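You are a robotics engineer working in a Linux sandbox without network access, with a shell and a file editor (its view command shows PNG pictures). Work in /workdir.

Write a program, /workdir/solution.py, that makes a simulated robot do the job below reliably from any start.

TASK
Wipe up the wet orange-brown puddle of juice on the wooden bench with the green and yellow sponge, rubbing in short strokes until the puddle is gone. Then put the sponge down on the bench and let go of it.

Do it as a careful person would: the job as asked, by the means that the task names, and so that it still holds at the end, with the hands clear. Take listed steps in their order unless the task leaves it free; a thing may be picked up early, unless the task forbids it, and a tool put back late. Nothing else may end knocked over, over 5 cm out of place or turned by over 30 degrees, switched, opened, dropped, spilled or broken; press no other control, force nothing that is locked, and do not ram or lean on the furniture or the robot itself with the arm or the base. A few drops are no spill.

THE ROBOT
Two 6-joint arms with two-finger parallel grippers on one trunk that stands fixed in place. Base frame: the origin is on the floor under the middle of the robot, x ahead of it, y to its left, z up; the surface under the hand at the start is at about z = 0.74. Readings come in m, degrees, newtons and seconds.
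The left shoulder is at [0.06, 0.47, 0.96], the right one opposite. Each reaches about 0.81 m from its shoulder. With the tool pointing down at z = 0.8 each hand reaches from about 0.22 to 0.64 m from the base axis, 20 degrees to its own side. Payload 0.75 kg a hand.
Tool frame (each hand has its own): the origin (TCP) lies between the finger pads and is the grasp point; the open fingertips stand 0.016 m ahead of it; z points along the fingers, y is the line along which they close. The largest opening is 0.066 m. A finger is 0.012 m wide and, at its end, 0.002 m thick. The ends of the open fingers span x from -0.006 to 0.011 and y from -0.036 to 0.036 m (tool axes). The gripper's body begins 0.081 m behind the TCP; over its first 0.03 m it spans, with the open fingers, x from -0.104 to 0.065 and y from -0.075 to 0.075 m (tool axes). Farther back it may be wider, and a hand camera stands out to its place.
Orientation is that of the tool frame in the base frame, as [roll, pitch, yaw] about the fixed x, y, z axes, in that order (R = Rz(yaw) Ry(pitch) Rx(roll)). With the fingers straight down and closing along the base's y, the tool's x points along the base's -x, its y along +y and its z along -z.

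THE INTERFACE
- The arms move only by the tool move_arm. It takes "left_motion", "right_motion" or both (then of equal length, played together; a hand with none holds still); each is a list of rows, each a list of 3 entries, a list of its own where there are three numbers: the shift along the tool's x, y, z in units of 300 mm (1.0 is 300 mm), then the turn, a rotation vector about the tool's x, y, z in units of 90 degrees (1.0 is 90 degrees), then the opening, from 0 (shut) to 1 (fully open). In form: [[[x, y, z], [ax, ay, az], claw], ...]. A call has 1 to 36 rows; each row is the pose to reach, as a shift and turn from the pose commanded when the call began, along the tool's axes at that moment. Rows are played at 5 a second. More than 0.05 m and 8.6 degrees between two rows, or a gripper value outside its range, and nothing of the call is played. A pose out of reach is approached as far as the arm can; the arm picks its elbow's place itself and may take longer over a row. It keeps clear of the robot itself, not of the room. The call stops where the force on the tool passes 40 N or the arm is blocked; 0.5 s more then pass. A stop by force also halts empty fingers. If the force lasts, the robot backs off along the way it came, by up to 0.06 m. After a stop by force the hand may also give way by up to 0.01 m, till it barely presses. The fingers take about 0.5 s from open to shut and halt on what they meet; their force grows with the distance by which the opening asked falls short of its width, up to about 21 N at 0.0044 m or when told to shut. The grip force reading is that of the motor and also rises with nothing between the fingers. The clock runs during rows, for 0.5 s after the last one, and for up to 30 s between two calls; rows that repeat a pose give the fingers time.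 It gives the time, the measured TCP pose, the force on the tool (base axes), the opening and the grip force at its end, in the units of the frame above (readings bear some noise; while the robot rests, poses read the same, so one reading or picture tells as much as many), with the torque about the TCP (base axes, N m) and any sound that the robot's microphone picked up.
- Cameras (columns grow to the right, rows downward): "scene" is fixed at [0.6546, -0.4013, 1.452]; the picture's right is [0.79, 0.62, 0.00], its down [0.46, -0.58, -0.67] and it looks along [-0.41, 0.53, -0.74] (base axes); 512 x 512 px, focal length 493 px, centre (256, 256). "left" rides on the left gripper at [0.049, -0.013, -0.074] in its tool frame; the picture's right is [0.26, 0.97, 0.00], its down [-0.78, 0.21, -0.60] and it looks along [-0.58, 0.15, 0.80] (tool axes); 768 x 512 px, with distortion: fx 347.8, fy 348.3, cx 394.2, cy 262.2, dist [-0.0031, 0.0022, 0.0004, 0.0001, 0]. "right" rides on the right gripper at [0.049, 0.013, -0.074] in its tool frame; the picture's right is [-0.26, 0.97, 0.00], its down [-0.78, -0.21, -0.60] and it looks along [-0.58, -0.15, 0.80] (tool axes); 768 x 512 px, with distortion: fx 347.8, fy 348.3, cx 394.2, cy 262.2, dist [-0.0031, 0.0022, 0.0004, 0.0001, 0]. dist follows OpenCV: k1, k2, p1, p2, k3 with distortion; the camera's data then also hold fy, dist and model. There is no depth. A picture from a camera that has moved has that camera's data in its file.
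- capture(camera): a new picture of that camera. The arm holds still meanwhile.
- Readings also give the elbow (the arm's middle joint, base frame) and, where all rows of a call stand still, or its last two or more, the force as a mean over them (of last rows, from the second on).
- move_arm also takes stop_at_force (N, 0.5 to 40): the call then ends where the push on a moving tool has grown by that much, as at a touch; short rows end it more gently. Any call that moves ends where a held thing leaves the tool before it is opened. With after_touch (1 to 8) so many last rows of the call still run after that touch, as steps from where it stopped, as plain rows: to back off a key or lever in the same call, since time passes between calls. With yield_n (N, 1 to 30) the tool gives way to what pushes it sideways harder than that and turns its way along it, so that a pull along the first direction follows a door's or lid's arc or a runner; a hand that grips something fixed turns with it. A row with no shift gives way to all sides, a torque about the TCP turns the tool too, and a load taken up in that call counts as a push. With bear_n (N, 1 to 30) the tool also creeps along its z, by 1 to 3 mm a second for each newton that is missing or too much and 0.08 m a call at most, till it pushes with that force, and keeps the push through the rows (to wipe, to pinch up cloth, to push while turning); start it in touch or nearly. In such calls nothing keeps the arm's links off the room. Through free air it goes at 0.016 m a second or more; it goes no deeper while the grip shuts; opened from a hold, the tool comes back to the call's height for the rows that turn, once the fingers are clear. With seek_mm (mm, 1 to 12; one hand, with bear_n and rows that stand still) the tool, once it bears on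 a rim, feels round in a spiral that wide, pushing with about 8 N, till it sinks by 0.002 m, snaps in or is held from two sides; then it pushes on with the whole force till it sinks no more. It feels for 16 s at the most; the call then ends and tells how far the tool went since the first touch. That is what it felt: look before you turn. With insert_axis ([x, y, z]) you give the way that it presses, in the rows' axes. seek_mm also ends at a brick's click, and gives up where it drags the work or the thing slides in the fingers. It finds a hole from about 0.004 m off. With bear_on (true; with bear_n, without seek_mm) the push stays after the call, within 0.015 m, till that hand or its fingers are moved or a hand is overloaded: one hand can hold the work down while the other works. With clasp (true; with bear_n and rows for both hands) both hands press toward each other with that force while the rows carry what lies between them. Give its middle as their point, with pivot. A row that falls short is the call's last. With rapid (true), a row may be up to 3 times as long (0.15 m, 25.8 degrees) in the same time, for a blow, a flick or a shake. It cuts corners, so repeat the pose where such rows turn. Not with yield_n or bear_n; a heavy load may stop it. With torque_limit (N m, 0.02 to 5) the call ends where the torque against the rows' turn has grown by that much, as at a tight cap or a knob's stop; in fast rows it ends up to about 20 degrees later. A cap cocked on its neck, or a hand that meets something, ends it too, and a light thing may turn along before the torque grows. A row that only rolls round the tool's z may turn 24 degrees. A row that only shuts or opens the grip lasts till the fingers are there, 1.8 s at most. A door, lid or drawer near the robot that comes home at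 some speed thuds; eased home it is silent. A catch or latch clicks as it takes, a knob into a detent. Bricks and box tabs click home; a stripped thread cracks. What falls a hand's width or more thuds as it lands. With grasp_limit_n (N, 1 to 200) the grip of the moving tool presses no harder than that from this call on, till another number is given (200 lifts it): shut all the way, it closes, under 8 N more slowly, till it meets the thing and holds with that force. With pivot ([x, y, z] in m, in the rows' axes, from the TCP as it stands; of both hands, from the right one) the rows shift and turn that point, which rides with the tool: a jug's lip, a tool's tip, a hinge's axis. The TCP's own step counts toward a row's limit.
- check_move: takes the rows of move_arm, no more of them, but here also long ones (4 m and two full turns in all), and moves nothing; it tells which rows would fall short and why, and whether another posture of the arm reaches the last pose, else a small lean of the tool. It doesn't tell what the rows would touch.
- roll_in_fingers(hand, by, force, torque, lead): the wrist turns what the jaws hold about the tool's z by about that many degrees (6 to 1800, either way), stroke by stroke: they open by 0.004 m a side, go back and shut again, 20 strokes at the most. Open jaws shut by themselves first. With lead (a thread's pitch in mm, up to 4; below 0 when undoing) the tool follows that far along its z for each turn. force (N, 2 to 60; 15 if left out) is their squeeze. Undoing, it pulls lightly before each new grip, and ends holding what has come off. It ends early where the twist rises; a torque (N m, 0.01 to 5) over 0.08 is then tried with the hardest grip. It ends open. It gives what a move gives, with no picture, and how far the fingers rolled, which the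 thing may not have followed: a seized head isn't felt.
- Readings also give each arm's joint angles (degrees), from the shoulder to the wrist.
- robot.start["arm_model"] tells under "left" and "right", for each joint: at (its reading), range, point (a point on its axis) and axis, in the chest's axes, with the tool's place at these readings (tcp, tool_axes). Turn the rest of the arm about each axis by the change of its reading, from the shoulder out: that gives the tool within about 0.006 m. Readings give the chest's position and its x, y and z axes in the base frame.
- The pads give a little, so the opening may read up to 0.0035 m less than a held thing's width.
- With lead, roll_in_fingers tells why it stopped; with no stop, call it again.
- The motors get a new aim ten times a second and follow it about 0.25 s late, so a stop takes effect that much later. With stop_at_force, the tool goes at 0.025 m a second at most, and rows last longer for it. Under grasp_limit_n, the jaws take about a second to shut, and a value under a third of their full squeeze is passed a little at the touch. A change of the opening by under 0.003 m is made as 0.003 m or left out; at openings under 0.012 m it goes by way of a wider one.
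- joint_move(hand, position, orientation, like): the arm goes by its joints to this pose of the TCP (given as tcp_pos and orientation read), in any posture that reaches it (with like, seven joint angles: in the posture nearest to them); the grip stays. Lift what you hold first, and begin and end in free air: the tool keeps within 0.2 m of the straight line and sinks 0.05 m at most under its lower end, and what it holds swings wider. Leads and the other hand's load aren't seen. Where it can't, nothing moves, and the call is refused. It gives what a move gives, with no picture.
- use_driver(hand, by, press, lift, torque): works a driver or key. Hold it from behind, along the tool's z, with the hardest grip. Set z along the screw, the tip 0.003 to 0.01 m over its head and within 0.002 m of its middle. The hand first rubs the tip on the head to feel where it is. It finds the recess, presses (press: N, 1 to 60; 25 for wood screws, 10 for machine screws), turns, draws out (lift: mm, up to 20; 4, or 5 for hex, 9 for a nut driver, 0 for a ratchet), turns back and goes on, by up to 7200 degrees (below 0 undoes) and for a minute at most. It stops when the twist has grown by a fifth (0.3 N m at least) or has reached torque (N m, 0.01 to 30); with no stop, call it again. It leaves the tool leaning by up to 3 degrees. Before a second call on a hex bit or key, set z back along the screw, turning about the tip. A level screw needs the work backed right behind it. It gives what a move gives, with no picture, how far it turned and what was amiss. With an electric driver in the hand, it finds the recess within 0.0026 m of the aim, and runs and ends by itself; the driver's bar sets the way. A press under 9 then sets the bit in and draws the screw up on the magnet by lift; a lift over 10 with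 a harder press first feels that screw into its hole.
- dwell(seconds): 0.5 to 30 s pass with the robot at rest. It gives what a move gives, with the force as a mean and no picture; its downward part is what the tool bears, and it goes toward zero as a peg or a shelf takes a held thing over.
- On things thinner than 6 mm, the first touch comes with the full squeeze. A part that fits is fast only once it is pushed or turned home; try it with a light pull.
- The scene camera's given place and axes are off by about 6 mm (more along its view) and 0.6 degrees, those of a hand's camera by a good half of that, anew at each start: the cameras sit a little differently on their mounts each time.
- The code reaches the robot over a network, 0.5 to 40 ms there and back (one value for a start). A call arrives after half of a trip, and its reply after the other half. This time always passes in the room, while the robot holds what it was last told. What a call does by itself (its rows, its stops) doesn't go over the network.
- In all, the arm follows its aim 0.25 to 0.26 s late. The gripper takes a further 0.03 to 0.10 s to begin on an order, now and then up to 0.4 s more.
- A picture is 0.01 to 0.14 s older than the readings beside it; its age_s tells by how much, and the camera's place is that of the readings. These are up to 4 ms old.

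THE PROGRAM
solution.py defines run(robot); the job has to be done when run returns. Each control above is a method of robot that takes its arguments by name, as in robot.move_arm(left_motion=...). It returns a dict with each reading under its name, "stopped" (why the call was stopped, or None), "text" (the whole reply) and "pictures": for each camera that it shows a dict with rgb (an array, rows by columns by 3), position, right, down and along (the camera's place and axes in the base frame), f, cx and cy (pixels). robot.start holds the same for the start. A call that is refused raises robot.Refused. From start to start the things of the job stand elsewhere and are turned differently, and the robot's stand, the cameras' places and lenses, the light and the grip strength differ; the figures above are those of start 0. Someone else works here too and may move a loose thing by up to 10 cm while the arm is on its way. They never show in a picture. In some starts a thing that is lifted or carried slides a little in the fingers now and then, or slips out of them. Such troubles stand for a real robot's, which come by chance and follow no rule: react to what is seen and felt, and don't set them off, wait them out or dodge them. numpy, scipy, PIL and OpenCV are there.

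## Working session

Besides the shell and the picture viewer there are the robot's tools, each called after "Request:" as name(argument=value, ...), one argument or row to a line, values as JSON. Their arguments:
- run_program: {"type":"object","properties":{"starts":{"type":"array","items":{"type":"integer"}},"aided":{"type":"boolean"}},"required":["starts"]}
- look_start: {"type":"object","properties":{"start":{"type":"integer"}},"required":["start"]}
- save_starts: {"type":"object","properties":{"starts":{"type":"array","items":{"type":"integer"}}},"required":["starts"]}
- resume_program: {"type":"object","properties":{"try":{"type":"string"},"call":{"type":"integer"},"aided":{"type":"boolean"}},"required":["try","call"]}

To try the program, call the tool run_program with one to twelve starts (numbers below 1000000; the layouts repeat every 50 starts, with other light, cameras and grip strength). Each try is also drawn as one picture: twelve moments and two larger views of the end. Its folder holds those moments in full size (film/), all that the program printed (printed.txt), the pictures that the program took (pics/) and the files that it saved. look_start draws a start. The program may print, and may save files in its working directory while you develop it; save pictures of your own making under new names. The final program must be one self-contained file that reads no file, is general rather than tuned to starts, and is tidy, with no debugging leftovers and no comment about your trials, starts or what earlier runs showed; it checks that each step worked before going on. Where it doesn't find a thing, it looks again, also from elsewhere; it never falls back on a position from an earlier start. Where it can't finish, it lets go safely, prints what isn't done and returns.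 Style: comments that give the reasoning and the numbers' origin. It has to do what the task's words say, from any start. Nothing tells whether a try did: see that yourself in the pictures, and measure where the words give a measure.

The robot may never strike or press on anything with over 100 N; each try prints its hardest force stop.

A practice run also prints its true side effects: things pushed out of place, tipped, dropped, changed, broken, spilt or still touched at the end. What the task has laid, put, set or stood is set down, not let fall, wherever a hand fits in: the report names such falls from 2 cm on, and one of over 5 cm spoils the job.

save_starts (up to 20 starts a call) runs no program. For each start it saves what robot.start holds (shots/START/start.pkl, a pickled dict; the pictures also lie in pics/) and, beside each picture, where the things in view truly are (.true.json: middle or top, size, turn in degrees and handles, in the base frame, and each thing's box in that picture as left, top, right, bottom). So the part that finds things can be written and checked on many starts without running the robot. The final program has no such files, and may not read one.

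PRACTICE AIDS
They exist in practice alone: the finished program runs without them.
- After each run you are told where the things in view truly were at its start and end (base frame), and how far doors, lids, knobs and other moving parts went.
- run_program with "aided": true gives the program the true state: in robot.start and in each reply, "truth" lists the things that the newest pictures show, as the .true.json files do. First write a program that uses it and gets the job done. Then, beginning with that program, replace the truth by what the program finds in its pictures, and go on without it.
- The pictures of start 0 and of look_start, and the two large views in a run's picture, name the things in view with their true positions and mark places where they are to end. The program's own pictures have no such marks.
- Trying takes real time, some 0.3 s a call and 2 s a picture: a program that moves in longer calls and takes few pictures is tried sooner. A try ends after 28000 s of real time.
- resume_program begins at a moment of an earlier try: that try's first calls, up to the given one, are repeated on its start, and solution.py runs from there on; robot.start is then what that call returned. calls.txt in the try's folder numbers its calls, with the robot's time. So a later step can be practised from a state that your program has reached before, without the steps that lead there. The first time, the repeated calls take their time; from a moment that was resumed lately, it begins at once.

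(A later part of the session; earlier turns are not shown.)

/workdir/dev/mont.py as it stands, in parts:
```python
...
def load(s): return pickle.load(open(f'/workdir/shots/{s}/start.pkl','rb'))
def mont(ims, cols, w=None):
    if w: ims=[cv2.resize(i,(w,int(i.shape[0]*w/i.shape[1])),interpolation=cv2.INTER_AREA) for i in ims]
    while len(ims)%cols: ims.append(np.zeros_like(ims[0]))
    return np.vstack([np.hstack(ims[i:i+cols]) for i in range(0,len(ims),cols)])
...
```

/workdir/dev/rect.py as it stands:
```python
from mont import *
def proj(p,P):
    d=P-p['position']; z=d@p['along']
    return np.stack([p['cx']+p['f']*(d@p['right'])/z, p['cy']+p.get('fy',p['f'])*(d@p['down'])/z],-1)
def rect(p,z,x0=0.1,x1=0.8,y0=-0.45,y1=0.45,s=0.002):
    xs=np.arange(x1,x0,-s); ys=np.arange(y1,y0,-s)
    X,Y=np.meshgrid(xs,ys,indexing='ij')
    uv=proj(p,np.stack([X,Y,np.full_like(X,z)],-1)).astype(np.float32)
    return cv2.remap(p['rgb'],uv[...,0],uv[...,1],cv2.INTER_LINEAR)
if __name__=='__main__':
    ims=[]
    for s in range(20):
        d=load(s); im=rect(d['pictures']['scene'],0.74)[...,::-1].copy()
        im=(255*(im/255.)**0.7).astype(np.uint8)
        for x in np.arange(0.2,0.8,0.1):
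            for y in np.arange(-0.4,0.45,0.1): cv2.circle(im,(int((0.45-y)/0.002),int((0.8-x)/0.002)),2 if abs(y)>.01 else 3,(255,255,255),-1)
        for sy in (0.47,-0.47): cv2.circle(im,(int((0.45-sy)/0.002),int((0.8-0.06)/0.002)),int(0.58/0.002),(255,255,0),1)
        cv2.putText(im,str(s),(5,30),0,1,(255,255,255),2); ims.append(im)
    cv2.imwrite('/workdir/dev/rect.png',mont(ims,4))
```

Request:
run_program(
  starts=[17],
)

```text
start 17: the program ran to its end; ended at 62 s after 58 calls; force stops 0; side effects: sponge was laid on the spill, not wiped over it; picture: runs/005_start17/film.png
truly, at the start (base frame, m): sponge middle [0.467, -0.102, 0.756]; work bench top [0.685, 0.37, 0.74], turned -90.0 degrees; right key socket middle [0.445, 0.296, 0.747], slid to -0.0 (shut 0.0, open 0.0); down key socket middle [0.444, 0.315, 0.747], slid to -0.0 (shut 0.0, open 0.0); end key socket middle [0.463, 0.297, 0.747], slid to -0.0 (shut 0.0, open 0.0); left key socket middle [0.443, 0.334, 0.747], slid to -0.0 (shut 0.0, open 0.0); up key socket middle [0.462, 0.316, 0.747], slid to -0.0 (shut 0.0, open 0.0); page down key socket middle [0.482, 0.298, 0.747], slid to -0.0 (shut 0.0, open 0.0); ctrl key socket middle [0.442, 0.353, 0.747], slid to -0.0 (shut 0.0, open 0.0); shift key socket middle [0.461, 0.342, 0.747], slid to -0.0 (shut 0.0, open 0.0); page up key socket middle [0.501, 0.299, 0.747], slid to -0.0 (shut 0.0, open 0.0); enter key socket middle [0.481, 0.329, 0.747], slid to -0.0 (shut 0.0, open 0.0); fn key socket middle [0.441, 0.372, 0.747], slid to -0.0 (shut 0.0, open 0.0); backslash key socket middle [0.5, 0.322, 0.747], slid to -0.0 (shut 0.0, open 0.0); home key socket middle [0.52, 0.3, 0.747], slid to -0.0 (shut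 0.0, open 0.0); alt key socket middle [0.44, 0.391, 0.747], slid to -0.0 (shut 0.0, open 0.0)
truly, at the end (base frame, m): sponge middle [0.467, -0.102, 0.756]; work bench top [0.685, 0.37, 0.74], turned -90.0 degrees; right key socket middle [0.445, 0.296, 0.747], slid to -0.0 (shut 0.0, open 0.0); down key socket middle [0.444, 0.315, 0.747], slid to -0.0 (shut 0.0, open 0.0); end key socket middle [0.463, 0.297, 0.747], slid to -0.0 (shut 0.0, open 0.0); left key socket middle [0.443, 0.334, 0.747], slid to -0.0 (shut 0.0, open 0.0); up key socket middle [0.462, 0.316, 0.747], slid to -0.0 (shut 0.0, open 0.0); page down key socket middle [0.482, 0.298, 0.747], slid to -0.0 (shut 0.0, open 0.0); ctrl key socket middle [0.442, 0.353, 0.747], slid to -0.0 (shut 0.0, open 0.0); shift key socket middle [0.461, 0.342, 0.747], slid to -0.0 (shut 0.0, open 0.0); page up key socket middle [0.501, 0.299, 0.747], slid to -0.0 (shut 0.0, open 0.0); enter key socket middle [0.481, 0.329, 0.747], slid to -0.0 (shut 0.0, open 0.0); fn key socket middle [0.441, 0.372, 0.747], slid to -0.0 (shut 0.0, open 0.0); backslash key socket middle [0.5, 0.322, 0.747], slid to -0.0 (shut 0.0, open 0.0); home key socket middle [0.52, 0.3, 0.747], slid to -0.0 (shut 0.0, open 0.0); alt key socket middle [0.44, 0.391, 0.747], slid to -0.0 (shut 0.0, open 0.0)
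truly, parts that move: right key socket slides from 0 (shut) to 0 (open) mm: -0 at the start, -0 to -0 on the way, -0 at the end; down key socket slides from 0 (shut) to 0 (open) mm: -0 at the start, -0 to -0 on the way, -0 at the end; end key socket slides from 0 (shut) to 0 (open) mm: -0 at the start, -0 to -0 on the way, -0 at the end; left key socket slides from 0 (shut) to 0 (open) mm: -0 at the start, -0 to -0 on the way, -0 at the end; up key socket slides from 0 (shut) to 0 (open) mm: -0 at the start, -0 to -0 on the way, -0 at the end; page down key socket slides from 0 (shut) to 0 (open) mm: -0 at the start, -0 to -0 on the way, -0 at the end; ctrl key socket slides from 0 (shut) to 0 (open) mm: -0 at the start, -0 to -0 on the way, -0 at the end; shift key socket slides from 0 (shut) to 0 (open) mm: -0 at the start, -0 to -0 on the way, -0 at the end
9 -4.1] err [ -2.4  -2.9 -10.1] [-0.9  0.8 -0. ] F [-2.9, -3.0, -6.3]
z8       cmd [0. 0. 8.] meas [-2.6 -3.1 -3. ] err [ -2.6  -3.1 -11. ] [-1.  1. -0.] F [-2.7, -3.8, -7.3]
z6       cmd [0. 0. 6.] meas [-2.5 -2.9 -2.7] err [-2.5 -2.9 -8.7] [-0.9  0.9 -0. ] F [1.1, 0.2, -3.6]
z4       cmd [0. 0. 4.] meas [-2.  -2.2 -2.4] err [-2.  -2.2 -6.4] [-0.8  0.8 -0. ] F [-0.3, 0.7, -2.4]
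z2       cmd [0. 0. 2.] meas [-1.1 -0.9 -2.3] err [-1.1 -0.9 -4.3] [-0.5  0.5 -0. ] F [0.1, 0.3, -1.5]
z0       cmd [0. 0. 0.] meas [-0.2 -0.1 -2.4] err [-0.2 -0.1 -2.4] [-0.2  0.3 -0. ] F [3.5, 4.8, -0.1]
z-2      cmd [ 0.  0. -2.] meas [ 0.4  0.4 -2.3] err [ 0.4  0.4 -0.3] [-0.   0.1 -0. ] F [2.4, 2.4, 0.8]
z-4      cmd [ 0.  0. -4.] meas [ 0.8  0.8 -2.3] err [0.8 0.8 1.7] [0.1 0.  0. ] F [-0.1, 0.3, 1.5]
z-6      cmd [ 0.  0. -6.] meas [ 1.2  1.9 -2.5] err [1.2 1.9 3.5] [ 0.4 -0.2  0. ] F [2.0, 2.9, 3.6]
z-4      cmd [ 0.  0. -4.] meas [ 1.1  1.8 -2.6] err [1.1 1.8 1.4] [ 0.4 -0.2  0. ] F [1.5, 0.6, 0.6]
z-2      cmd [ 0.  0. -2.] meas [ 0.8  1.4 -2.7] err [ 0.8  1.4 -0.7] [ 0.2 -0.1  0. ] F [-0.2, 0.3, -0.5]
z0       cmd [0. 0. 0.] meas [ 0.6  0.7 -2.5] err [ 0.6  0.7 -2.5] [0.1 0.1 0. ] F [1.4, 2.8, -1.4]
dither   cmd [2. 1. 0.] meas [ 2.5  0.7 -0.1] err [ 0.5 -0.3 -0.1] [0.1 0.1 0. ] F [-3.5, -4.3, 0.1]
dither   cmd [-2.  1.  0.] meas [-2.6 -1.3 -4.7] err [-0.6 -2.3 -4.7] [-0.5  0.5 -0.1] F [-2.1, -2.0, -2.5]
dither   cmd [ 0. -2.  0.] meas [-0.1 -3.3 -4.5] err [-0.1 -1.3 -4.5] [-0.4  0.5 -0. ] F [-2.3, -3.8, -3.1]
dither   cmd [1. 1. 0.] meas [ 1.1  0.8 -1.1] err [ 0.1 -0.2 -1.1] [ 0.1  0.1 -0.1] F [-5.7, -6.3, -2.3]
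dither   cmd [  0.   0. -20.] meas [  0.6   1.5 -18.1] err [0.6 1.5 1.9] [ 0.4 -0.2 -0.1] F [-3.9, -3.6, 1.3]
dither   cmd [  1.  -1. -20.] meas [  1.2  -2.  -20.2] err [ 0.2 -1.  -0.2] [0.1 0.  0. ] F [-5.2, -7.1, -0.1]
oneside  cmd [2. 1. 0.] meas [1.9 1.9 4.5] err [-0.1  0.9  4.5] [ 0.4 -0.2 -0.1] F [-12.0, -12.8, 1.2]
oneside  cmd [-2.  1.  0.] meas [-3.6  0.5  4.4] err [-1.6 -0.5  4.4] [ 0.2 -0.1 -0.1] F [-9.8, -11.9, 3.0]
oneside  cmd [ 0. -2.  0.] meas [-1.7 -1.8  3.9] err [-1.7  0.2  3.9] [ 0.2 -0.1 -0.1] F [-11.6, -11.8, 1.7]
oneside  cmd [1. 1. 0.] meas [0.2 1.1 4.5] err [-0.8  0.1  4.5] [ 0.4 -0.2 -0.1] F [-10.7, -12.4, 0.9]
oneside  cmd [  0.   0. -20.] meas [ -1.8   0.  -15.5] err [-1.8  0.   4.5] [ 0.1  0.  -0.1] F [-12.1, -10.8, 3.3]
oneside  cmd [  1.  -1. -20.] meas [ -0.1  -1.2 -15.5] err [-1.1 -0.2  4.5] [ 0.3 -0.1 -0.1] F [-10.4, -12.1, 2.3]
```

```bash
cd /workdir; head -38 runs/005_start17/printed.txt
```

```text
arrive   cmd [0. 0. 0.] meas [2.4 3.9 8.9] err [2.4 3.9 8.9] [ 0.7 -0.6 -0.1] F [1.3, 3.5, 5.0]
dwell    cmd [0. 0. 0.] meas [2.4 3.6 6.8] err [2.4 3.6 6.8] [ 0.6 -0.5 -0.1] F [-0.5, -0.8, 5.5]
dwell    cmd [0. 0. 0.] meas [2.3 3.5 6.6] err [2.3 3.5 6.6] [ 0.6 -0.5 -0.1] F [-1.4, 0.1, 4.1]
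dwell    cmd [0. 0. 0.] meas [2.3 3.3 6.4] err [2.3 3.3 6.4] [ 0.6 -0.5 -0.1] F [-0.5, -0.6, 5.0]
tan2     cmd [-1.5  1.3  0. ] meas [1.7 3.3 5.8] err [3.2 2.  5.8] [ 0.6 -0.5  0. ] F [3.4, 4.0, 4.6]
tan4     cmd [-3.1  2.6  0. ] meas [0.5 3.8 5.3] err [3.6 1.2 5.3] [ 0.5 -0.4  0. ] F [4.8, 5.1, 4.7]
tan6     cmd [-4.6  3.8  0. ] meas [-1.5  5.4  5. ] err [3.1 1.6 5. ] [ 0.5 -0.4  0. ] F [1.0, 0.5, 4.4]
tan8     cmd [-6.1  5.1  0. ] meas [-3.1  6.7  4.9] err [3.  1.6 4.9] [ 0.6 -0.4  0. ] F [0.7, 0.8, 2.4]
tan6     cmd [-4.6  3.8  0. ] meas [-3.1  6.6  4.7] err [1.5 2.8 4.7] [ 0.5 -0.3  0. ] F [2.1, 1.8, 4.2]
tan4     cmd [-3.1  2.6  0. ] meas [-2.3  5.2  4.7] err [0.8 2.6 4.7] [ 0.5 -0.3 -0.1] F [2.4, 3.3, 3.4]
tan2     cmd [-1.5  1.3  0. ] meas [-0.1  3.8  4.5] err [1.4 2.5 4.5] [ 0.5 -0.3 -0.1] F [2.5, 3.8, 4.8]
tan0     cmd [0. 0. 0.] meas [1.5 2.2 4.5] err [1.5 2.2 4.5] [ 0.5 -0.3 -0.1] F [-1.4, -1.9, 2.9]
tan-2    cmd [ 1.5 -1.3  0. ] meas [2.5 1.4 4.3] err [1.  2.7 4.3] [ 0.5 -0.3  0. ] F [-2.0, -2.2, 2.4]
tan-4    cmd [ 3.1 -2.6  0. ] meas [4.3 0.  4.2] err [1.2 2.6 4.2] [ 0.5 -0.3  0. ] F [3.5, 5.4, 4.0]
tan-6    cmd [ 4.6 -3.8  0. ] meas [ 5.9 -1.6  3.9] err [1.3 2.2 3.9] [ 0.5 -0.3  0. ] F [2.7, 5.0, 4.2]
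tan-4    cmd [ 3.1 -2.6  0. ] meas [ 5.9 -1.7  3.8] err [2.8 0.9 3.8] [ 0.4 -0.2  0. ] F [3.2, 3.2, 2.8]
tan-2    cmd [ 1.5 -1.3  0. ] meas [ 4.2 -0.5  3.8] err [2.7 0.8 3.8] [ 0.4 -0.2  0. ] F [3.6, 3.3, 2.4]
tan0     cmd [0. 0. 0.] meas [2.6 0.5 3.6] err [2.6 0.5 3.6] [ 0.4 -0.2  0. ] F [3.8, 3.8, 3.4]
rad2     cmd [1.3 1.5 0. ] meas [1.8 1.  3.3] err [ 0.5 -0.5  3.3] [ 0.4 -0.2  0. ] F [-9.2, -12.6, 1.6]
rad4     cmd [2.6 3.1 0. ] meas [2.9 2.4 3.7] err [ 0.3 -0.7  3.7] [ 0.4 -0.2  0. ] F [-11.1, -13.7, 1.4]
rad6     cmd [3.8 4.6 0. ] meas [4.5 4.2 3.8] err [ 0.7 -0.4  3.8] [ 0.4 -0.2  0. ] F [-11.6, -14.3, 0.3]
rad8     cmd [5.1 6.1 0. ] meas [5.9 6.2 4.1] err [0.8 0.1 4.1] [ 0.4 -0.2  0. ] F [-11.0, -13.8, 0.4]
rad6     cmd [3.8 4.6 0. ] meas [5.9 6.2 4.1] err [2.1 1.6 4.1] [ 0.4 -0.2  0. ] F [-1.0, -1.7, 1.6]
rad4     cmd [2.6 3.1 0. ] meas [5.  5.  3.1] err [2.4 1.9 3.1] [ 0.3 -0.1  0. ] F [6.2, 6.6, 3.2]
rad2     cmd [1.3 1.5 0. ] meas [ 2.8  2.6 -0.6] err [ 1.5  1.1 -0.6] [0.1 0.1 0. ] F [7.2, 8.3, 0.8]
rad0     cmd [0. 0. 0.] meas [ 1.4  0.9 -3. ] err [ 1.4  0.9 -3. ] [-0.2  0.3 -0. ] F [8.1, 10.2, 0.3]
rad-2    cmd [-1.3 -1.5  0. ] meas [-0.4 -1.1 -5.3] err [ 0.9  0.4 -5.3] [-0.5  0.5 -0. ] F [10.1, 11.5, -1.9]
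rad-4    cmd [-2.6 -3.1  0. ] meas [-2.2 -3.2 -7.9] err [ 0.4 -0.1 -7.9] [-0.6  0.7 -0. ] F [12.3, 13.1, -2.3]
rad-6    cmd [-3.8 -4.6  0. ] meas [ -4.3  -6.1 -10. ] err [ -0.5  -1.5 -10. ] [-0.9  0.9 -0. ] F [12.5, 15.0, -4.1]
rad-4    cmd [-2.6 -3.1  0. ] meas [-4.3 -6.1 -9.9] err [-1.7 -3.  -9.9] [-0.9  0.9 -0. ] F [0.7, 0.9, -6.5]
rad-2    cmd [-1.3 -1.5  0. ] meas [-3.1 -4.4 -7.9] err [-1.8 -2.9 -7.9] [-0.7  0.7 -0. ] F [-4.5, -5.4, -5.8]
rad0     cmd [0. 0. 0.] meas [-2.  -2.4 -5.9] err [-2.  -2.4 -5.9] [-0.5  0.5 -0. ] F [-5.5, -7.3, -4.3]
z2       cmd [0. 0. 2.] meas [-1.8 -2.2 -4.9] err [-1.8 -2.2 -6.9] [-0.5  0.6 -0. ] F [-2.4, -4.2, -6.3]
z4       cmd [0. 0. 4.] meas [-2.1 -2.5 -4.4] err [-2.1 -2.5 -8.4] [-0.7  0.7 -0. ] F [-4.3, -3.7, -5.9]
z6       cmd [0. 0. 6.] meas [-2.4 -2.9 -4.1] err [ -2.4  -2.9 -10.1] [-0.9  0.8 -0. ] F [-2.9, -3.0, -6.3]
z8       cmd [0. 0. 8.] meas [-2.6 -3.1 -3. ] err [ -2.6  -3.1 -11. ] [-1.  1. -0.] F [-2.7, -3.8, -7.3]
z6       cmd [0. 0. 6.] meas [-2.5 -2.9 -2.7] err [-2.5 -2.9 -8.7] [-0.9  0.9 -0. ] F [1.1, 0.2, -3.6]
z4       cmd [0. 0. 4.] meas [-2.  -2.2 -2.4] err [-2.  -2.2 -6.4] [-0.8  0.8 -0. ] F [-0.3, 0.7, -2.4]
```

```bash
cd /workdir/dev; cat > vis.py <<'E'
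import numpy as np, cv2
from scipy.ndimage import map_coordinates
from scipy.spatial.transform import Rotation as Rot
from scipy.optimize import least_squares
BENCH_Z=0.74
SPONGE=np.array([0.090,0.060,0.032]); CORNER=0.008; PAD=0.006
FINGER=np.array([[0.0128,0.0425,-0.004],[0.0092,0.0327,0.016],[-0.0011,0.0326,0.016],[-0.0113,0.0353,-0.014]])
class View:
    def __init__(s,pic):
        s.rgb=pic['rgb'].astype(np.float32); s.pos=np.array(pic['position'],float)
        s.axes=Rot.from_matrix(np.c_[pic['right'],pic['down'],pic['along']]).as_matrix()
        s.f=np.array([pic['f'],pic.get('fy',pic['f'])]); s.c=np.array([pic['cx'],pic['cy']])
    def project(s,P):
        Q=(P-s.pos)@s.axes
        return s.c+s.f*Q[...,:2]/np.maximum(Q[...,2:],1e-3)
def sample(img,uv): return map_coordinates(img,[uv[...,1],uv[...,0]],order=1,cval=np.nan)
def edge_offsets(img,uv,n,reach):
    o=np.arange(-reach-2,reach+2.01,0.5)
    v=sample(img,uv[:,None]+o[:,None]*n[:,None])
    rise=np.nan_to_num(v[:,8:]-v[:,:-8]); o=o[4:-4]
    k=rise.argmax(1); top=rise.max(1)
    w=np.clip(rise-0.6*top[:,None],0,None)*(abs(o-o[k,None])<=3)
    return (w*o).sum(1)/(w.sum(1)+1e-9), top*np.isfinite(v).all(1)
def fit_edges(img,outline,x,sigma,reaches,min_rise):
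    x0=x.copy()
    for reach in reaches:
        model,n=outline(x); uv=model(x)
        off,rise=edge_offsets(img,uv,n,reach); ok=rise>min_rise
        if ok.sum()<20: return x,0.0,9
        tgt=uv+off[:,None]*n
        for it in range(4):
            r=((model(x)-tgt)*n).sum(1)
            J=np.stack([((model(x+1e-5*e)-tgt)*n).sum(1)-r for e in np.eye(len(x))],1)/1e-5
            w=ok/(1+(r/max(0.7,reach/(2+2*it)))**2)*0.3
            x=x-np.linalg.solve(J.T@(w[:,None]*J)+np.diag(sigma**-2.),J.T@(w*r)+(x-x0)/sigma**2)
    r=((model(x)-tgt)*n).sum(1)
    return x,np.mean(ok&(abs(r)<1.5)),np.median(abs(r[ok]))
def mount_shift(view,p,R):
    img=cv2.GaussianBlur(np.log(view.rgb[...,0]+6),(0,0),1.0)
    pts=[];tan=[]
    for side in (1,-1):
        F=FINGER*[1,side,1]
        for a,b in zip(F[:-1],F[1:]):
            for t in np.linspace(0.15,0.85,14): pts.append(a+t*(b-a)); tan.append((b-a)*-side)
    pts=np.array(pts);tan=np.array(tan)
    model=lambda x: view.project(p+(pts-x)@R.T)
    t=view.project(p+(pts+0.01*tan)@R.T)-model(np.zeros(3)); n=np.c_[t[:,1],-t[:,0]]/np.linalg.norm(t,axis=1,keepdims=True)
    g=np.arange(-0.012,0.0121,0.001); G=np.stack(np.meshgrid(g,g,g[::2]),-1).reshape(-1,1,3)
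    uv=model(G)[:,::2]
    sc=np.clip(sample(img,uv+3*n[::2])-sample(img,uv-3*n[::2]),-0.5,0.6).sum(1)
    return fit_edges(img,lambda x:(model,n),G[np.nanargmax(sc),0],np.full(3,0.01),(6,3),0.15)
def ring(L,W,rad):
    a=np.radians(np.arange(0,91,15)); out=[]
    for k,(sx,sy) in enumerate(((1,1),(-1,1),(-1,-1),(1,-1))):
        out.append([sx*(L/2-rad),sy*(W/2-rad)]+rad*np.c_[np.cos(a+k*np.pi/2),np.sin(a+k*np.pi/2)])
    return np.vstack(out)
def greenness(rgb):
    b=cv2.GaussianBlur(rgb,(0,0),1.2)
    return (b[...,1]-b[...,0])/(b[...,1]+b[...,0]+4)
def fit_sponge(view,c,R,sigma,reaches,L=.09,W=.06,rad=CORNER,pad=PAD):
    r2=ring(L,W,rad)
    body=np.vstack([np.c_[r2,np.full(len(r2),z)] for z in (0,-pad)])
    place=lambda x,P: c+x[:3]+P@(Rot.from_rotvec(x[3:]).as_matrix()@R).T
    def outline(x):
        uv=view.project(place(x,body)); idx=cv2.convexHull(uv.astype(np.float32),returnPoints=False)[:,0]
        idx=np.r_[idx,idx[0]]; s=np.r_[0,np.cumsum(np.linalg.norm(np.diff(uv[idx],axis=0),axis=1))]
        u=(np.arange(160)+.5)/160*s[-1]; k=np.searchsorted(s,u)-1; f=((u-s[k])/(s[k+1]-s[k]))[:,None]
        P=body[idx[k]]*(1-f)+body[idx[k+1]]*f; t=uv[idx[k+1]]-uv[idx[k]]
        return (lambda x:view.project(place(x,P))),np.c_[t[:,1],-t[:,0]]/np.linalg.norm(t,axis=1,keepdims=True)
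    x,q,m=fit_edges(-greenness(view.rgb),outline,np.zeros(6),sigma,reaches,0.12)
    return c+x[:3],Rot.from_rotvec(x[3:]).as_matrix()@R,q,m,outline(x)[0](x)
E
cat > t1.py <<'E'
from mont import *
from vis import *
np.set_printoptions(precision=1,suppress=True,linewidth=200)
ims=[];cases=[]
for s in (0,2,5,14):
    log=pickle.load(open(f'../runs/004_start{s}/log.pkl','rb'))
    sp=[t for t in json.load(open(f'../shots/{s}/pics/000_scene.true.json'))['things'] if t['name']=='sponge'][0]
    c=np.array(sp['corners']); e=max([c[1]-c[0],c[2]-c[1]],key=np.linalg.norm); Rs=Rot.from_euler('z',np.arctan2(e[1],e[0])).as_matrix()
    c0=np.r_[sp['centre'][:2],0.772]
    for i in range(5):
        r,pic=log[i]; v=View(pic['pictures']['right']); p=np.array(r['right_tcp_pos']); R=Rot.from_euler('xyz',r['right_orientation'],degrees=True).as_matrix()
        x,q,m=mount_shift(v,p,R); v.pos=v.pos+R@x
        c,Rf,q2,m2,uv=fit_sponge(v,c0,Rs,np.r_[[.02]*3,[.07]*3],(50,30,12,5,3))
        cases.append((v,c,Rf))
        dR=Rs@Rf.T; ptrue=c0+dR@(p-c)
        print(s,i,'mount',x*1000,round(q,2),round(m,2),'| q',round(q2,2),round(m2,2),'true-read',(ptrue-p)*1000,np.degrees(Rot.from_matrix(dR).as_rotvec()),'c-c0',(c-c0)*1000)
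        im=(255*(v.rgb[...,::-1]/255.)**0.5).astype(np.uint8).copy()
        for a in uv: cv2.circle(im,tuple(np.round(a).astype(int)),1,(255,255,0),-1)
        if i in(0,2,4): ims.append(im[:330,150:620])
cv2.imwrite('a.png',mont(ims,3))
for L,W,rad,pad in [(.09,.06,r,p) for r in (.006,.007,.008,.009) for p in (.004,.006,.008)]+[(.089,.06,.008,.006),(.091,.06,.008,.006)]:
    o=np.array([fit_sponge(v,c,Rf,np.r_[[.02]*3,[.07]*3],(5,3),L,W,rad,pad)[2:4] for v,c,Rf in cases]); print(L,W,rad,pad,'%.3f %.3f'%tuple(o.mean(0)))
E
python3 t1.py
```

```text
0 0 mount [ 2.1 -1.7 -5.6] 1.0 0.27 | q 0.74 0.23 true-read [  5.4   5.9 -11.1] [-3.2 -5.5  3.5] c-c0 [-16.6   1.2  12.1]
0 1 mount [ 2.1 -1.7 -5.5] 1.0 0.28 | q 0.86 0.17 true-read [-0.1  5.8 -8.7] [-3.  -7.7  4.2] c-c0 [-10.5  -1.5   8.9]
0 2 mount [ 2.1 -1.4 -5.5] 1.0 0.16 | q 0.89 0.21 true-read [-0.3  5.3 -7.2] [-2.6 -7.7  4.5] c-c0 [-6.7 -2.8  7.5]
0 3 mount [ 2.1 -1.4 -5.6] 1.0 0.27 | q 0.92 0.28 true-read [ 0.4  4.7 -6. ] [-1.9 -7.5  4.8] c-c0 [-4.5 -3.6  6. ]
0 4 mount [ 2.  -1.5 -5.5] 0.9 0.21 | q 0.93 0.3 true-read [ 0.3  4.7 -5.5] [-2.  -7.2  4.9] c-c0 [-3.5 -3.7  5.7]
2 0 mount [2.6 1.1 1.6] 0.81 0.25 | q 0.9 0.21 true-read [ 5.2  1.3 -8.2] [ 3.9  3.3 -1.2] c-c0 [ 1.7 -9.2  8.3]
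2 1 mount [2.5 1.2 1.4] 0.9 0.4 | q 0.87 0.26 true-read [ 1.5  4.1 -6.2] [ 3.2  2.6 -1.1] c-c0 [ 2.3 -8.6  6.6]
2 2 mount [2.5 1.  1.6] 0.95 0.44 | q 0.86 0.29 true-read [-0.9  6.8 -4. ] [ 1.8  1.7 -1. ] c-c0 [ 2.5 -8.2  4.3]
2 3 mount [2.3 1.2 1.4] 0.96 0.45 | q 0.84 0.31 true-read [-2.1  7.  -3.1] [ 1.6  1.2 -1. ] c-c0 [ 3.  -7.9  3.4]
2 4 mount [2.1 0.9 1.9] 0.96 0.5 | q 0.87 0.34 true-read [-2.8  7.2 -2.2] [ 1.5  0.5 -1.2] c-c0 [ 3.1 -7.7  2.4]
5 0 mount [-0.9 -5.2 -1.2] 1.0 0.15 | q 1.0 0.24 true-read [-8.8  0.6 -7.9] [ 2.8 -3.8  1.1] c-c0 [ 0.8 -6.5  7.6]
5 1 mount [-1.2 -5.3 -1.4] 1.0 0.17 | q 0.95 0.29 true-read [-5.1  1.5 -5.4] [ 2.8 -3.1  0.9] c-c0 [ 0.6 -5.5  5.4]
5 2 mount [-1.  -5.4 -1.3] 1.0 0.16 | q 0.94 0.44 true-read [-2.7  1.9 -3.8] [ 3.  -2.6  0.7] c-c0 [ 0.4 -4.6  3.8]
5 3 mount [-1.3 -5.3 -1. ] 1.0 0.22 | q 0.92 0.45 true-read [-1.9  2.1 -2.6] [ 3.  -2.1  0.6] c-c0 [ 0.5 -3.9  2.7]
5 4 mount [-1.4 -5.6 -1.1] 1.0 0.13 | q 0.91 0.49 true-read [-1.1  2.4 -2.2] [ 3.3 -1.8  0.6] c-c0 [ 0.3 -3.8  2.3]
14 0 mount [-4.4 -2.8  3.5] 1.0 0.15 | q 0.89 0.47 true-read [ -7.4   7.8 -11.2] [-2.7 -5.5 -2.6] c-c0 [-3.5 -2.2 10.7]
14 1 mount [-4.1 -2.8  3.4] 1.0 0.23 | q 0.85 0.48 true-read [-3.7  4.2 -8.5] [-1.8 -4.6 -2.5] c-c0 [-2.5 -1.8  8.4]
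14 2 mount [-4.1 -2.7  3.5] 0.98 0.18 | q 0.81 0.45 true-read [-1.9  2.5 -6.6] [-0.8 -4.1 -2.5] c-c0 [-1.7 -1.8  6.6]
14 3 mount [-4.3 -2.9  3.4] 0.96 0.1 | q 0.84 0.51 true-read [-0.8  2.  -5.1] [-0.4 -3.8 -2.5] c-c0 [-1.1 -1.8  5. ]
14 4 mount [-4.3 -2.9  3.5] 0.8 0.14 | q 0.81 0.4 true-read [-0.7  1.6 -4.5] [ 0.3 -3.8 -2.5] c-c0 [-0.7 -1.8  4.5]
0.09 0.06 0.006 0.004 0.864 0.325
0.09 0.06 0.006 0.006 0.866 0.332
0.09 0.06 0.006 0.008 0.865 0.338
0.09 0.06 0.007 0.004 0.886 0.314
0.09 0.06 0.007 0.006 0.883 0.315
0.09 0.06 0.007 0.008 0.881 0.328
0.09 0.06 0.008 0.004 0.883 0.315
0.09 0.06 0.008 0.006 0.878 0.332
0.09 0.06 0.008 0.008 0.873 0.352
0.09 0.06 0.009 0.004 0.859 0.338
0.09 0.06 0.009 0.006 0.853 0.355
0.09 0.06 0.009 0.008 0.847 0.370
0.089 0.06 0.008 0.006 0.890 0.253
0.091 0.06 0.008 0.006 0.834 0.407
```

View /workdir/dev/a.png

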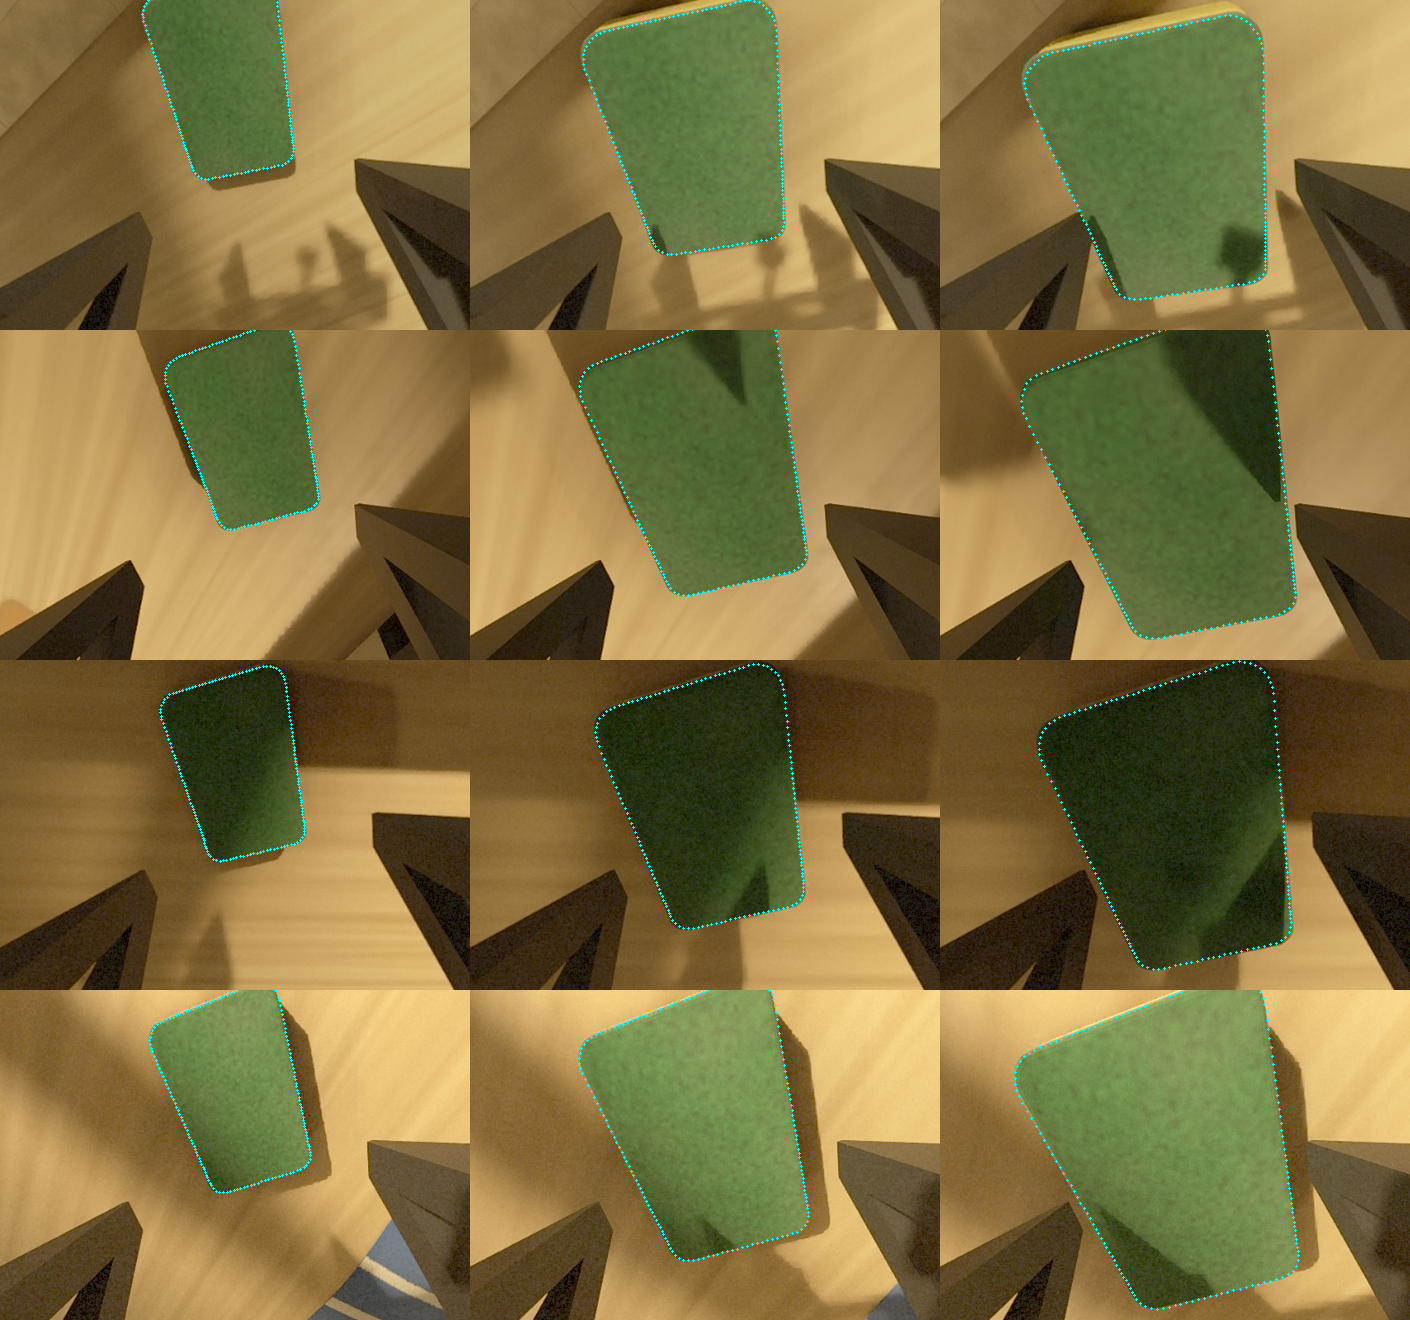

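```bash
cd /workdir/dev; cat > t2.py <<'E'
from mont import *
from vis import *
np.set_printoptions(precision=1,suppress=True,linewidth=200)
zs=set();out=[];ims=[]
for s in range(40):
    sp=[t for t in json.load(open(f'../shots/{s}/pics/000_scene.true.json'))['things'] if t['name']=='sponge'][0]
    c=np.array(sp['corners']); zs|=set(c[:,2]); e=max([c[1]-c[0],c[2]-c[1]],key=np.linalg.norm); Rs=Rot.from_euler('z',np.arctan2(e[1],e[0])).as_matrix()
    c0=np.r_[sp['centre'][:2],0.772]; v=View(load(s)['pictures']['scene'])
    sg=np.r_[.02,.02,1e-4,1e-4,1e-4,.1]
    c1,R1,*_=fit_sponge(v,c0,Rs,sg,(15,8,4))
    best=[]
    for L in np.arange(.086,.102,.002):
        for W in np.arange(.056,.070,.002):
            o=fit_sponge(v,c1,R1,sg,(4,),L,W); best.append((o[3],L,W))
    b=min(best); out.append(b[1:]+tuple(c1-c0))
    if s in (3,6,17,22,31,39,20,30):
        u=v.project(c1).astype(int); im=(255*(v.rgb[...,::-1]/255.)**0.6).astype(np.uint8)
        ims.append(cv2.resize(cv2.getRectSubPix(im,(150,150),(int(u[0]),int(u[1])+5)),None,fx=3,fy=3,interpolation=cv2.INTER_CUBIC))
print(sorted(zs)); out=np.array(out)*1000; print(out[:,:2].T, out.mean(0),out.std(0))
cv2.imwrite('a.png',mont(ims,4))
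E
python3 t2.py
```

```text
[np.float64(0.743), np.float64(0.757), np.float64(0.769)]
[[ 86.  90.  88.  88.  92.  92.  92.  94. 100.  92.  94.  90.  88.  92.  92.  94.  90.  90.  90.  94.  92.  92.  90.  86.  94.  94.  90.  94.  94.  96.  90.  92.  90.  90.  86.  88.  90.  88.  92.
   92.]
 [ 62.  58.  60.  60.  62.  60.  64.  62.  62.  62.  64.  62.  58.  62.  62.  60.  58.  62.  62.  64.  60.  62.  60.  60.  62.  60.  60.  60.  64.  64.  62.  60.  58.  60.  56.  60.  62.  60.  62.
   60.]] [91.2 61.  -0.6 -0.2  0. ] [2.8 1.8 6.6 6.5 0. ]
```

View /workdir/dev/a.png

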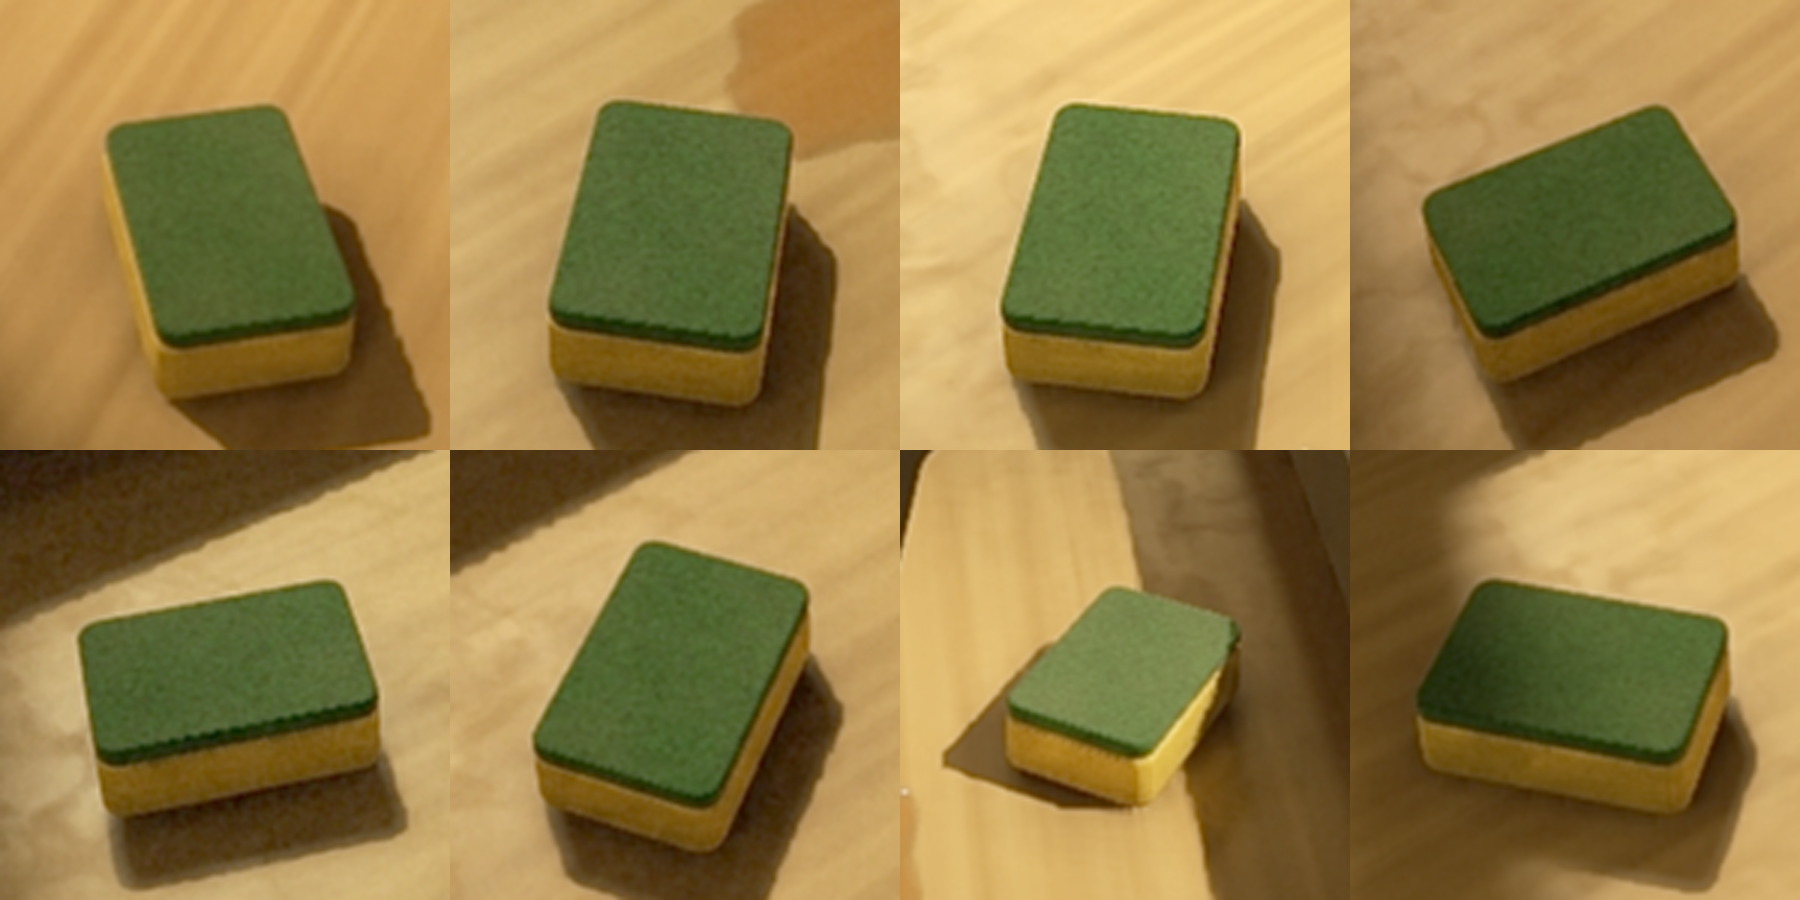

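```bash
cd /workdir/dev; cat > t3.py <<'E'
from mont import *
from vis import *
np.set_printoptions(precision=1,suppress=True,linewidth=200)
cases=[]
for s in (0,2,5,14):
    log=pickle.load(open(f'../runs/004_start{s}/log.pkl','rb'))
    sp=[t for t in json.load(open(f'../shots/{s}/pics/000_scene.true.json'))['things'] if t['name']=='sponge'][0]
    c=np.array(sp['corners']); e=max([c[1]-c[0],c[2]-c[1]],key=np.linalg.norm); Rs=Rot.from_euler('z',np.arctan2(e[1],e[0])).as_matrix()
    c0=np.r_[sp['centre'][:2],0.772]
    for i in range(5):
        r,pic=log[i]; v=View(pic['pictures']['right']); p=np.array(r['right_tcp_pos']); R=Rot.from_euler('xyz',r['right_orientation'],degrees=True).as_matrix()
        x,q,m=mount_shift(v,p,R); v.pos=v.pos+R@x
        c,Rf,q2,m2,uv=fit_sponge(v,c0,Rs,np.r_[[.02]*3,[.07]*3],(50,30,12,5,3))
        cases.append((v,c,Rf,c0,Rs,p))
for L,W,rad,pad in [(.096,.066,.009,.005),(.096,.066,.007,.005),(.096,.065,.009,.005),(.096,.064,.009,.005),(.094,.064,.008,.005),(.094,.064,.008,.003),(.094,.064,.008,.007),(.093,.063,.008,.005),(.095,.065,.008,.005)]:
    o=[fit_sponge(v,c,Rf,np.r_[[.02]*3,[.07]*3],(16,8,5,3),L,W,rad,pad) for v,c,Rf,*_ in cases]
    dz=np.array([a[0][2]-.772 for a in o]).reshape(4,5)*1000
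    print(L,W,rad,pad,'%.3f %.3f'%tuple(np.mean([a[2:4] for a in o],0)),dz.mean(0),dz[:,0]-dz[:,-1])
    if L==.095:
        for a,(v,c,Rf,c0,Rs,p) in zip(o,cases):
            dR=Rs@a[1].T; print((c0+dR@(p-a[0])-p)*1000,np.degrees(Rot.from_matrix(dR).as_rotvec()))
E
python3 t3.py
```

```text
0.096 0.066 0.009 0.005 0.882 0.283 [-7.9 -6.4 -5.6 -5.3 -4.9] [-4.5 -2.3 -3.  -2. ]
0.096 0.066 0.007 0.005 0.889 0.299 [-8.1 -6.6 -5.8 -5.5 -5.1] [-4.1 -2.1 -3.4 -2.1]
0.096 0.065 0.009 0.005 0.893 0.242 [-5.3 -4.6 -4.2 -4.1 -3.8] [-1.8 -1.2 -2.  -0.9]
0.096 0.064 0.009 0.005 0.877 0.339 [-2.6 -2.7 -2.7 -2.8 -2.7] [ 0.4  0.1 -0.8  0.5]
0.094 0.064 0.008 0.005 0.900 0.236 [-2.1 -2.  -2.  -2.2 -2.1] [-0.5  0.4 -0.6  0.6]
0.094 0.064 0.008 0.003 0.902 0.240 [-2.1 -1.9 -2.  -2.2 -2.1] [-0.7  0.4 -0.5  0.7]
0.094 0.064 0.008 0.007 0.899 0.234 [-2.2 -2.  -2.1 -2.2 -2.2] [-0.5  0.4 -0.6  0.6]
0.093 0.063 0.008 0.005 0.898 0.228 [ 0.9  0.3 -0.1 -0.6 -0.6] [1.3 1.7 0.9 2.1]
0.095 0.065 0.008 0.005 0.900 0.259 [-5.  -4.3 -3.9 -3.8 -3.6] [-2.1 -1.  -1.9 -0.8]
[ 0.1 11.4  4.2] [-4.  -5.7  3.7]
[1.2 9.5 2.6] [-3.6 -4.8  4.2]
[-0.8  7.8  2.2] [-2.6 -5.2  4.5]
[-1.5  6.7  1.9] [-1.4 -5.6  4.8]
[-1.6  7.1  1.7] [-1.9 -5.3  4.9]
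[-0.5  0.9  5.8] [ 2.6  0.  -1. ]
[-1.9  2.9  5.1] [ 2.1 -0.4 -1. ]
[-2.7  4.4  4.8] [ 1.5 -1.  -1. ]
[-3.   4.5  4.8] [ 1.3 -1.3 -1. ]
[-3.1  4.5  4.7] [ 1.4 -1.7 -1.2]
[-6.1  2.6  7.2] [ 1.7 -1.   0.8]
[-4.3  3.   6.8] [ 1.7 -0.5  0.7]
[-3.7  3.   6. ] [ 1.7 -0.5  0.6]
[-3.4  2.7  5.8] [ 2.  -0.3  0.5]
[-3.3  2.8  5.4] [ 2.1 -0.3  0.5]
[-2.1  8.4  3.1] [-1.6 -2.3 -2.6]
[-0.6  5.9  2.8] [-1.  -1.7 -2.5]
[-0.4  5.2  2.6] [-0.7 -1.5 -2.4]
[-0.7  4.7  2.6] [-0.4 -1.6 -2.4]
[-0.8  4.6  2.5] [-0.1 -1.7 -2.4]
```

```bash
cd /workdir/dev; cat > pud.py <<'E'
from mont import *
from vis import *
from rect import rect
def redness(rgb):
    b=cv2.GaussianBlur(rgb.astype(np.float32),(0,0),1.0)
    R,G,B=b[...,0],b[...,1],b[...,2]
    lr=np.log(R+2); y=np.log((G+2)/(R+2))
    wood=(R>20)&(y<-0.15)&(y>-0.9)&(B<0.65*G)
    A=np.stack([np.ones_like(lr),lr-4.5,(lr-4.5)**2],-1); a=A[wood][::7]; t=y[wood][::7]; w=np.ones(len(t))
    for k in range(8):
        co=np.linalg.lstsq(a*w[:,None],t*w,rcond=None)[0]; w=1/np.sqrt(1+((a@co-t)/0.03)**2)
    return (A@co-y)*(R>20)
if __name__=='__main__':
    ims=[]
    for s in range(0,40,2):
        d=load(s); im=rect(d['pictures']['scene'],0.74,0.15,0.75,-0.35,0.4)
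        r=redness(im)
        o=cv2.applyColorMap(np.clip((r+0.1)/0.4*255,0,255).astype(np.uint8),cv2.COLORMAP_TURBO)
        cv2.putText(o,str(s),(5,30),0,1,(255,255,255),2); ims.append(o)
    cv2.imwrite('a.png',mont(ims,5))
E
python3 pud.py
```

```text
(no output)
```

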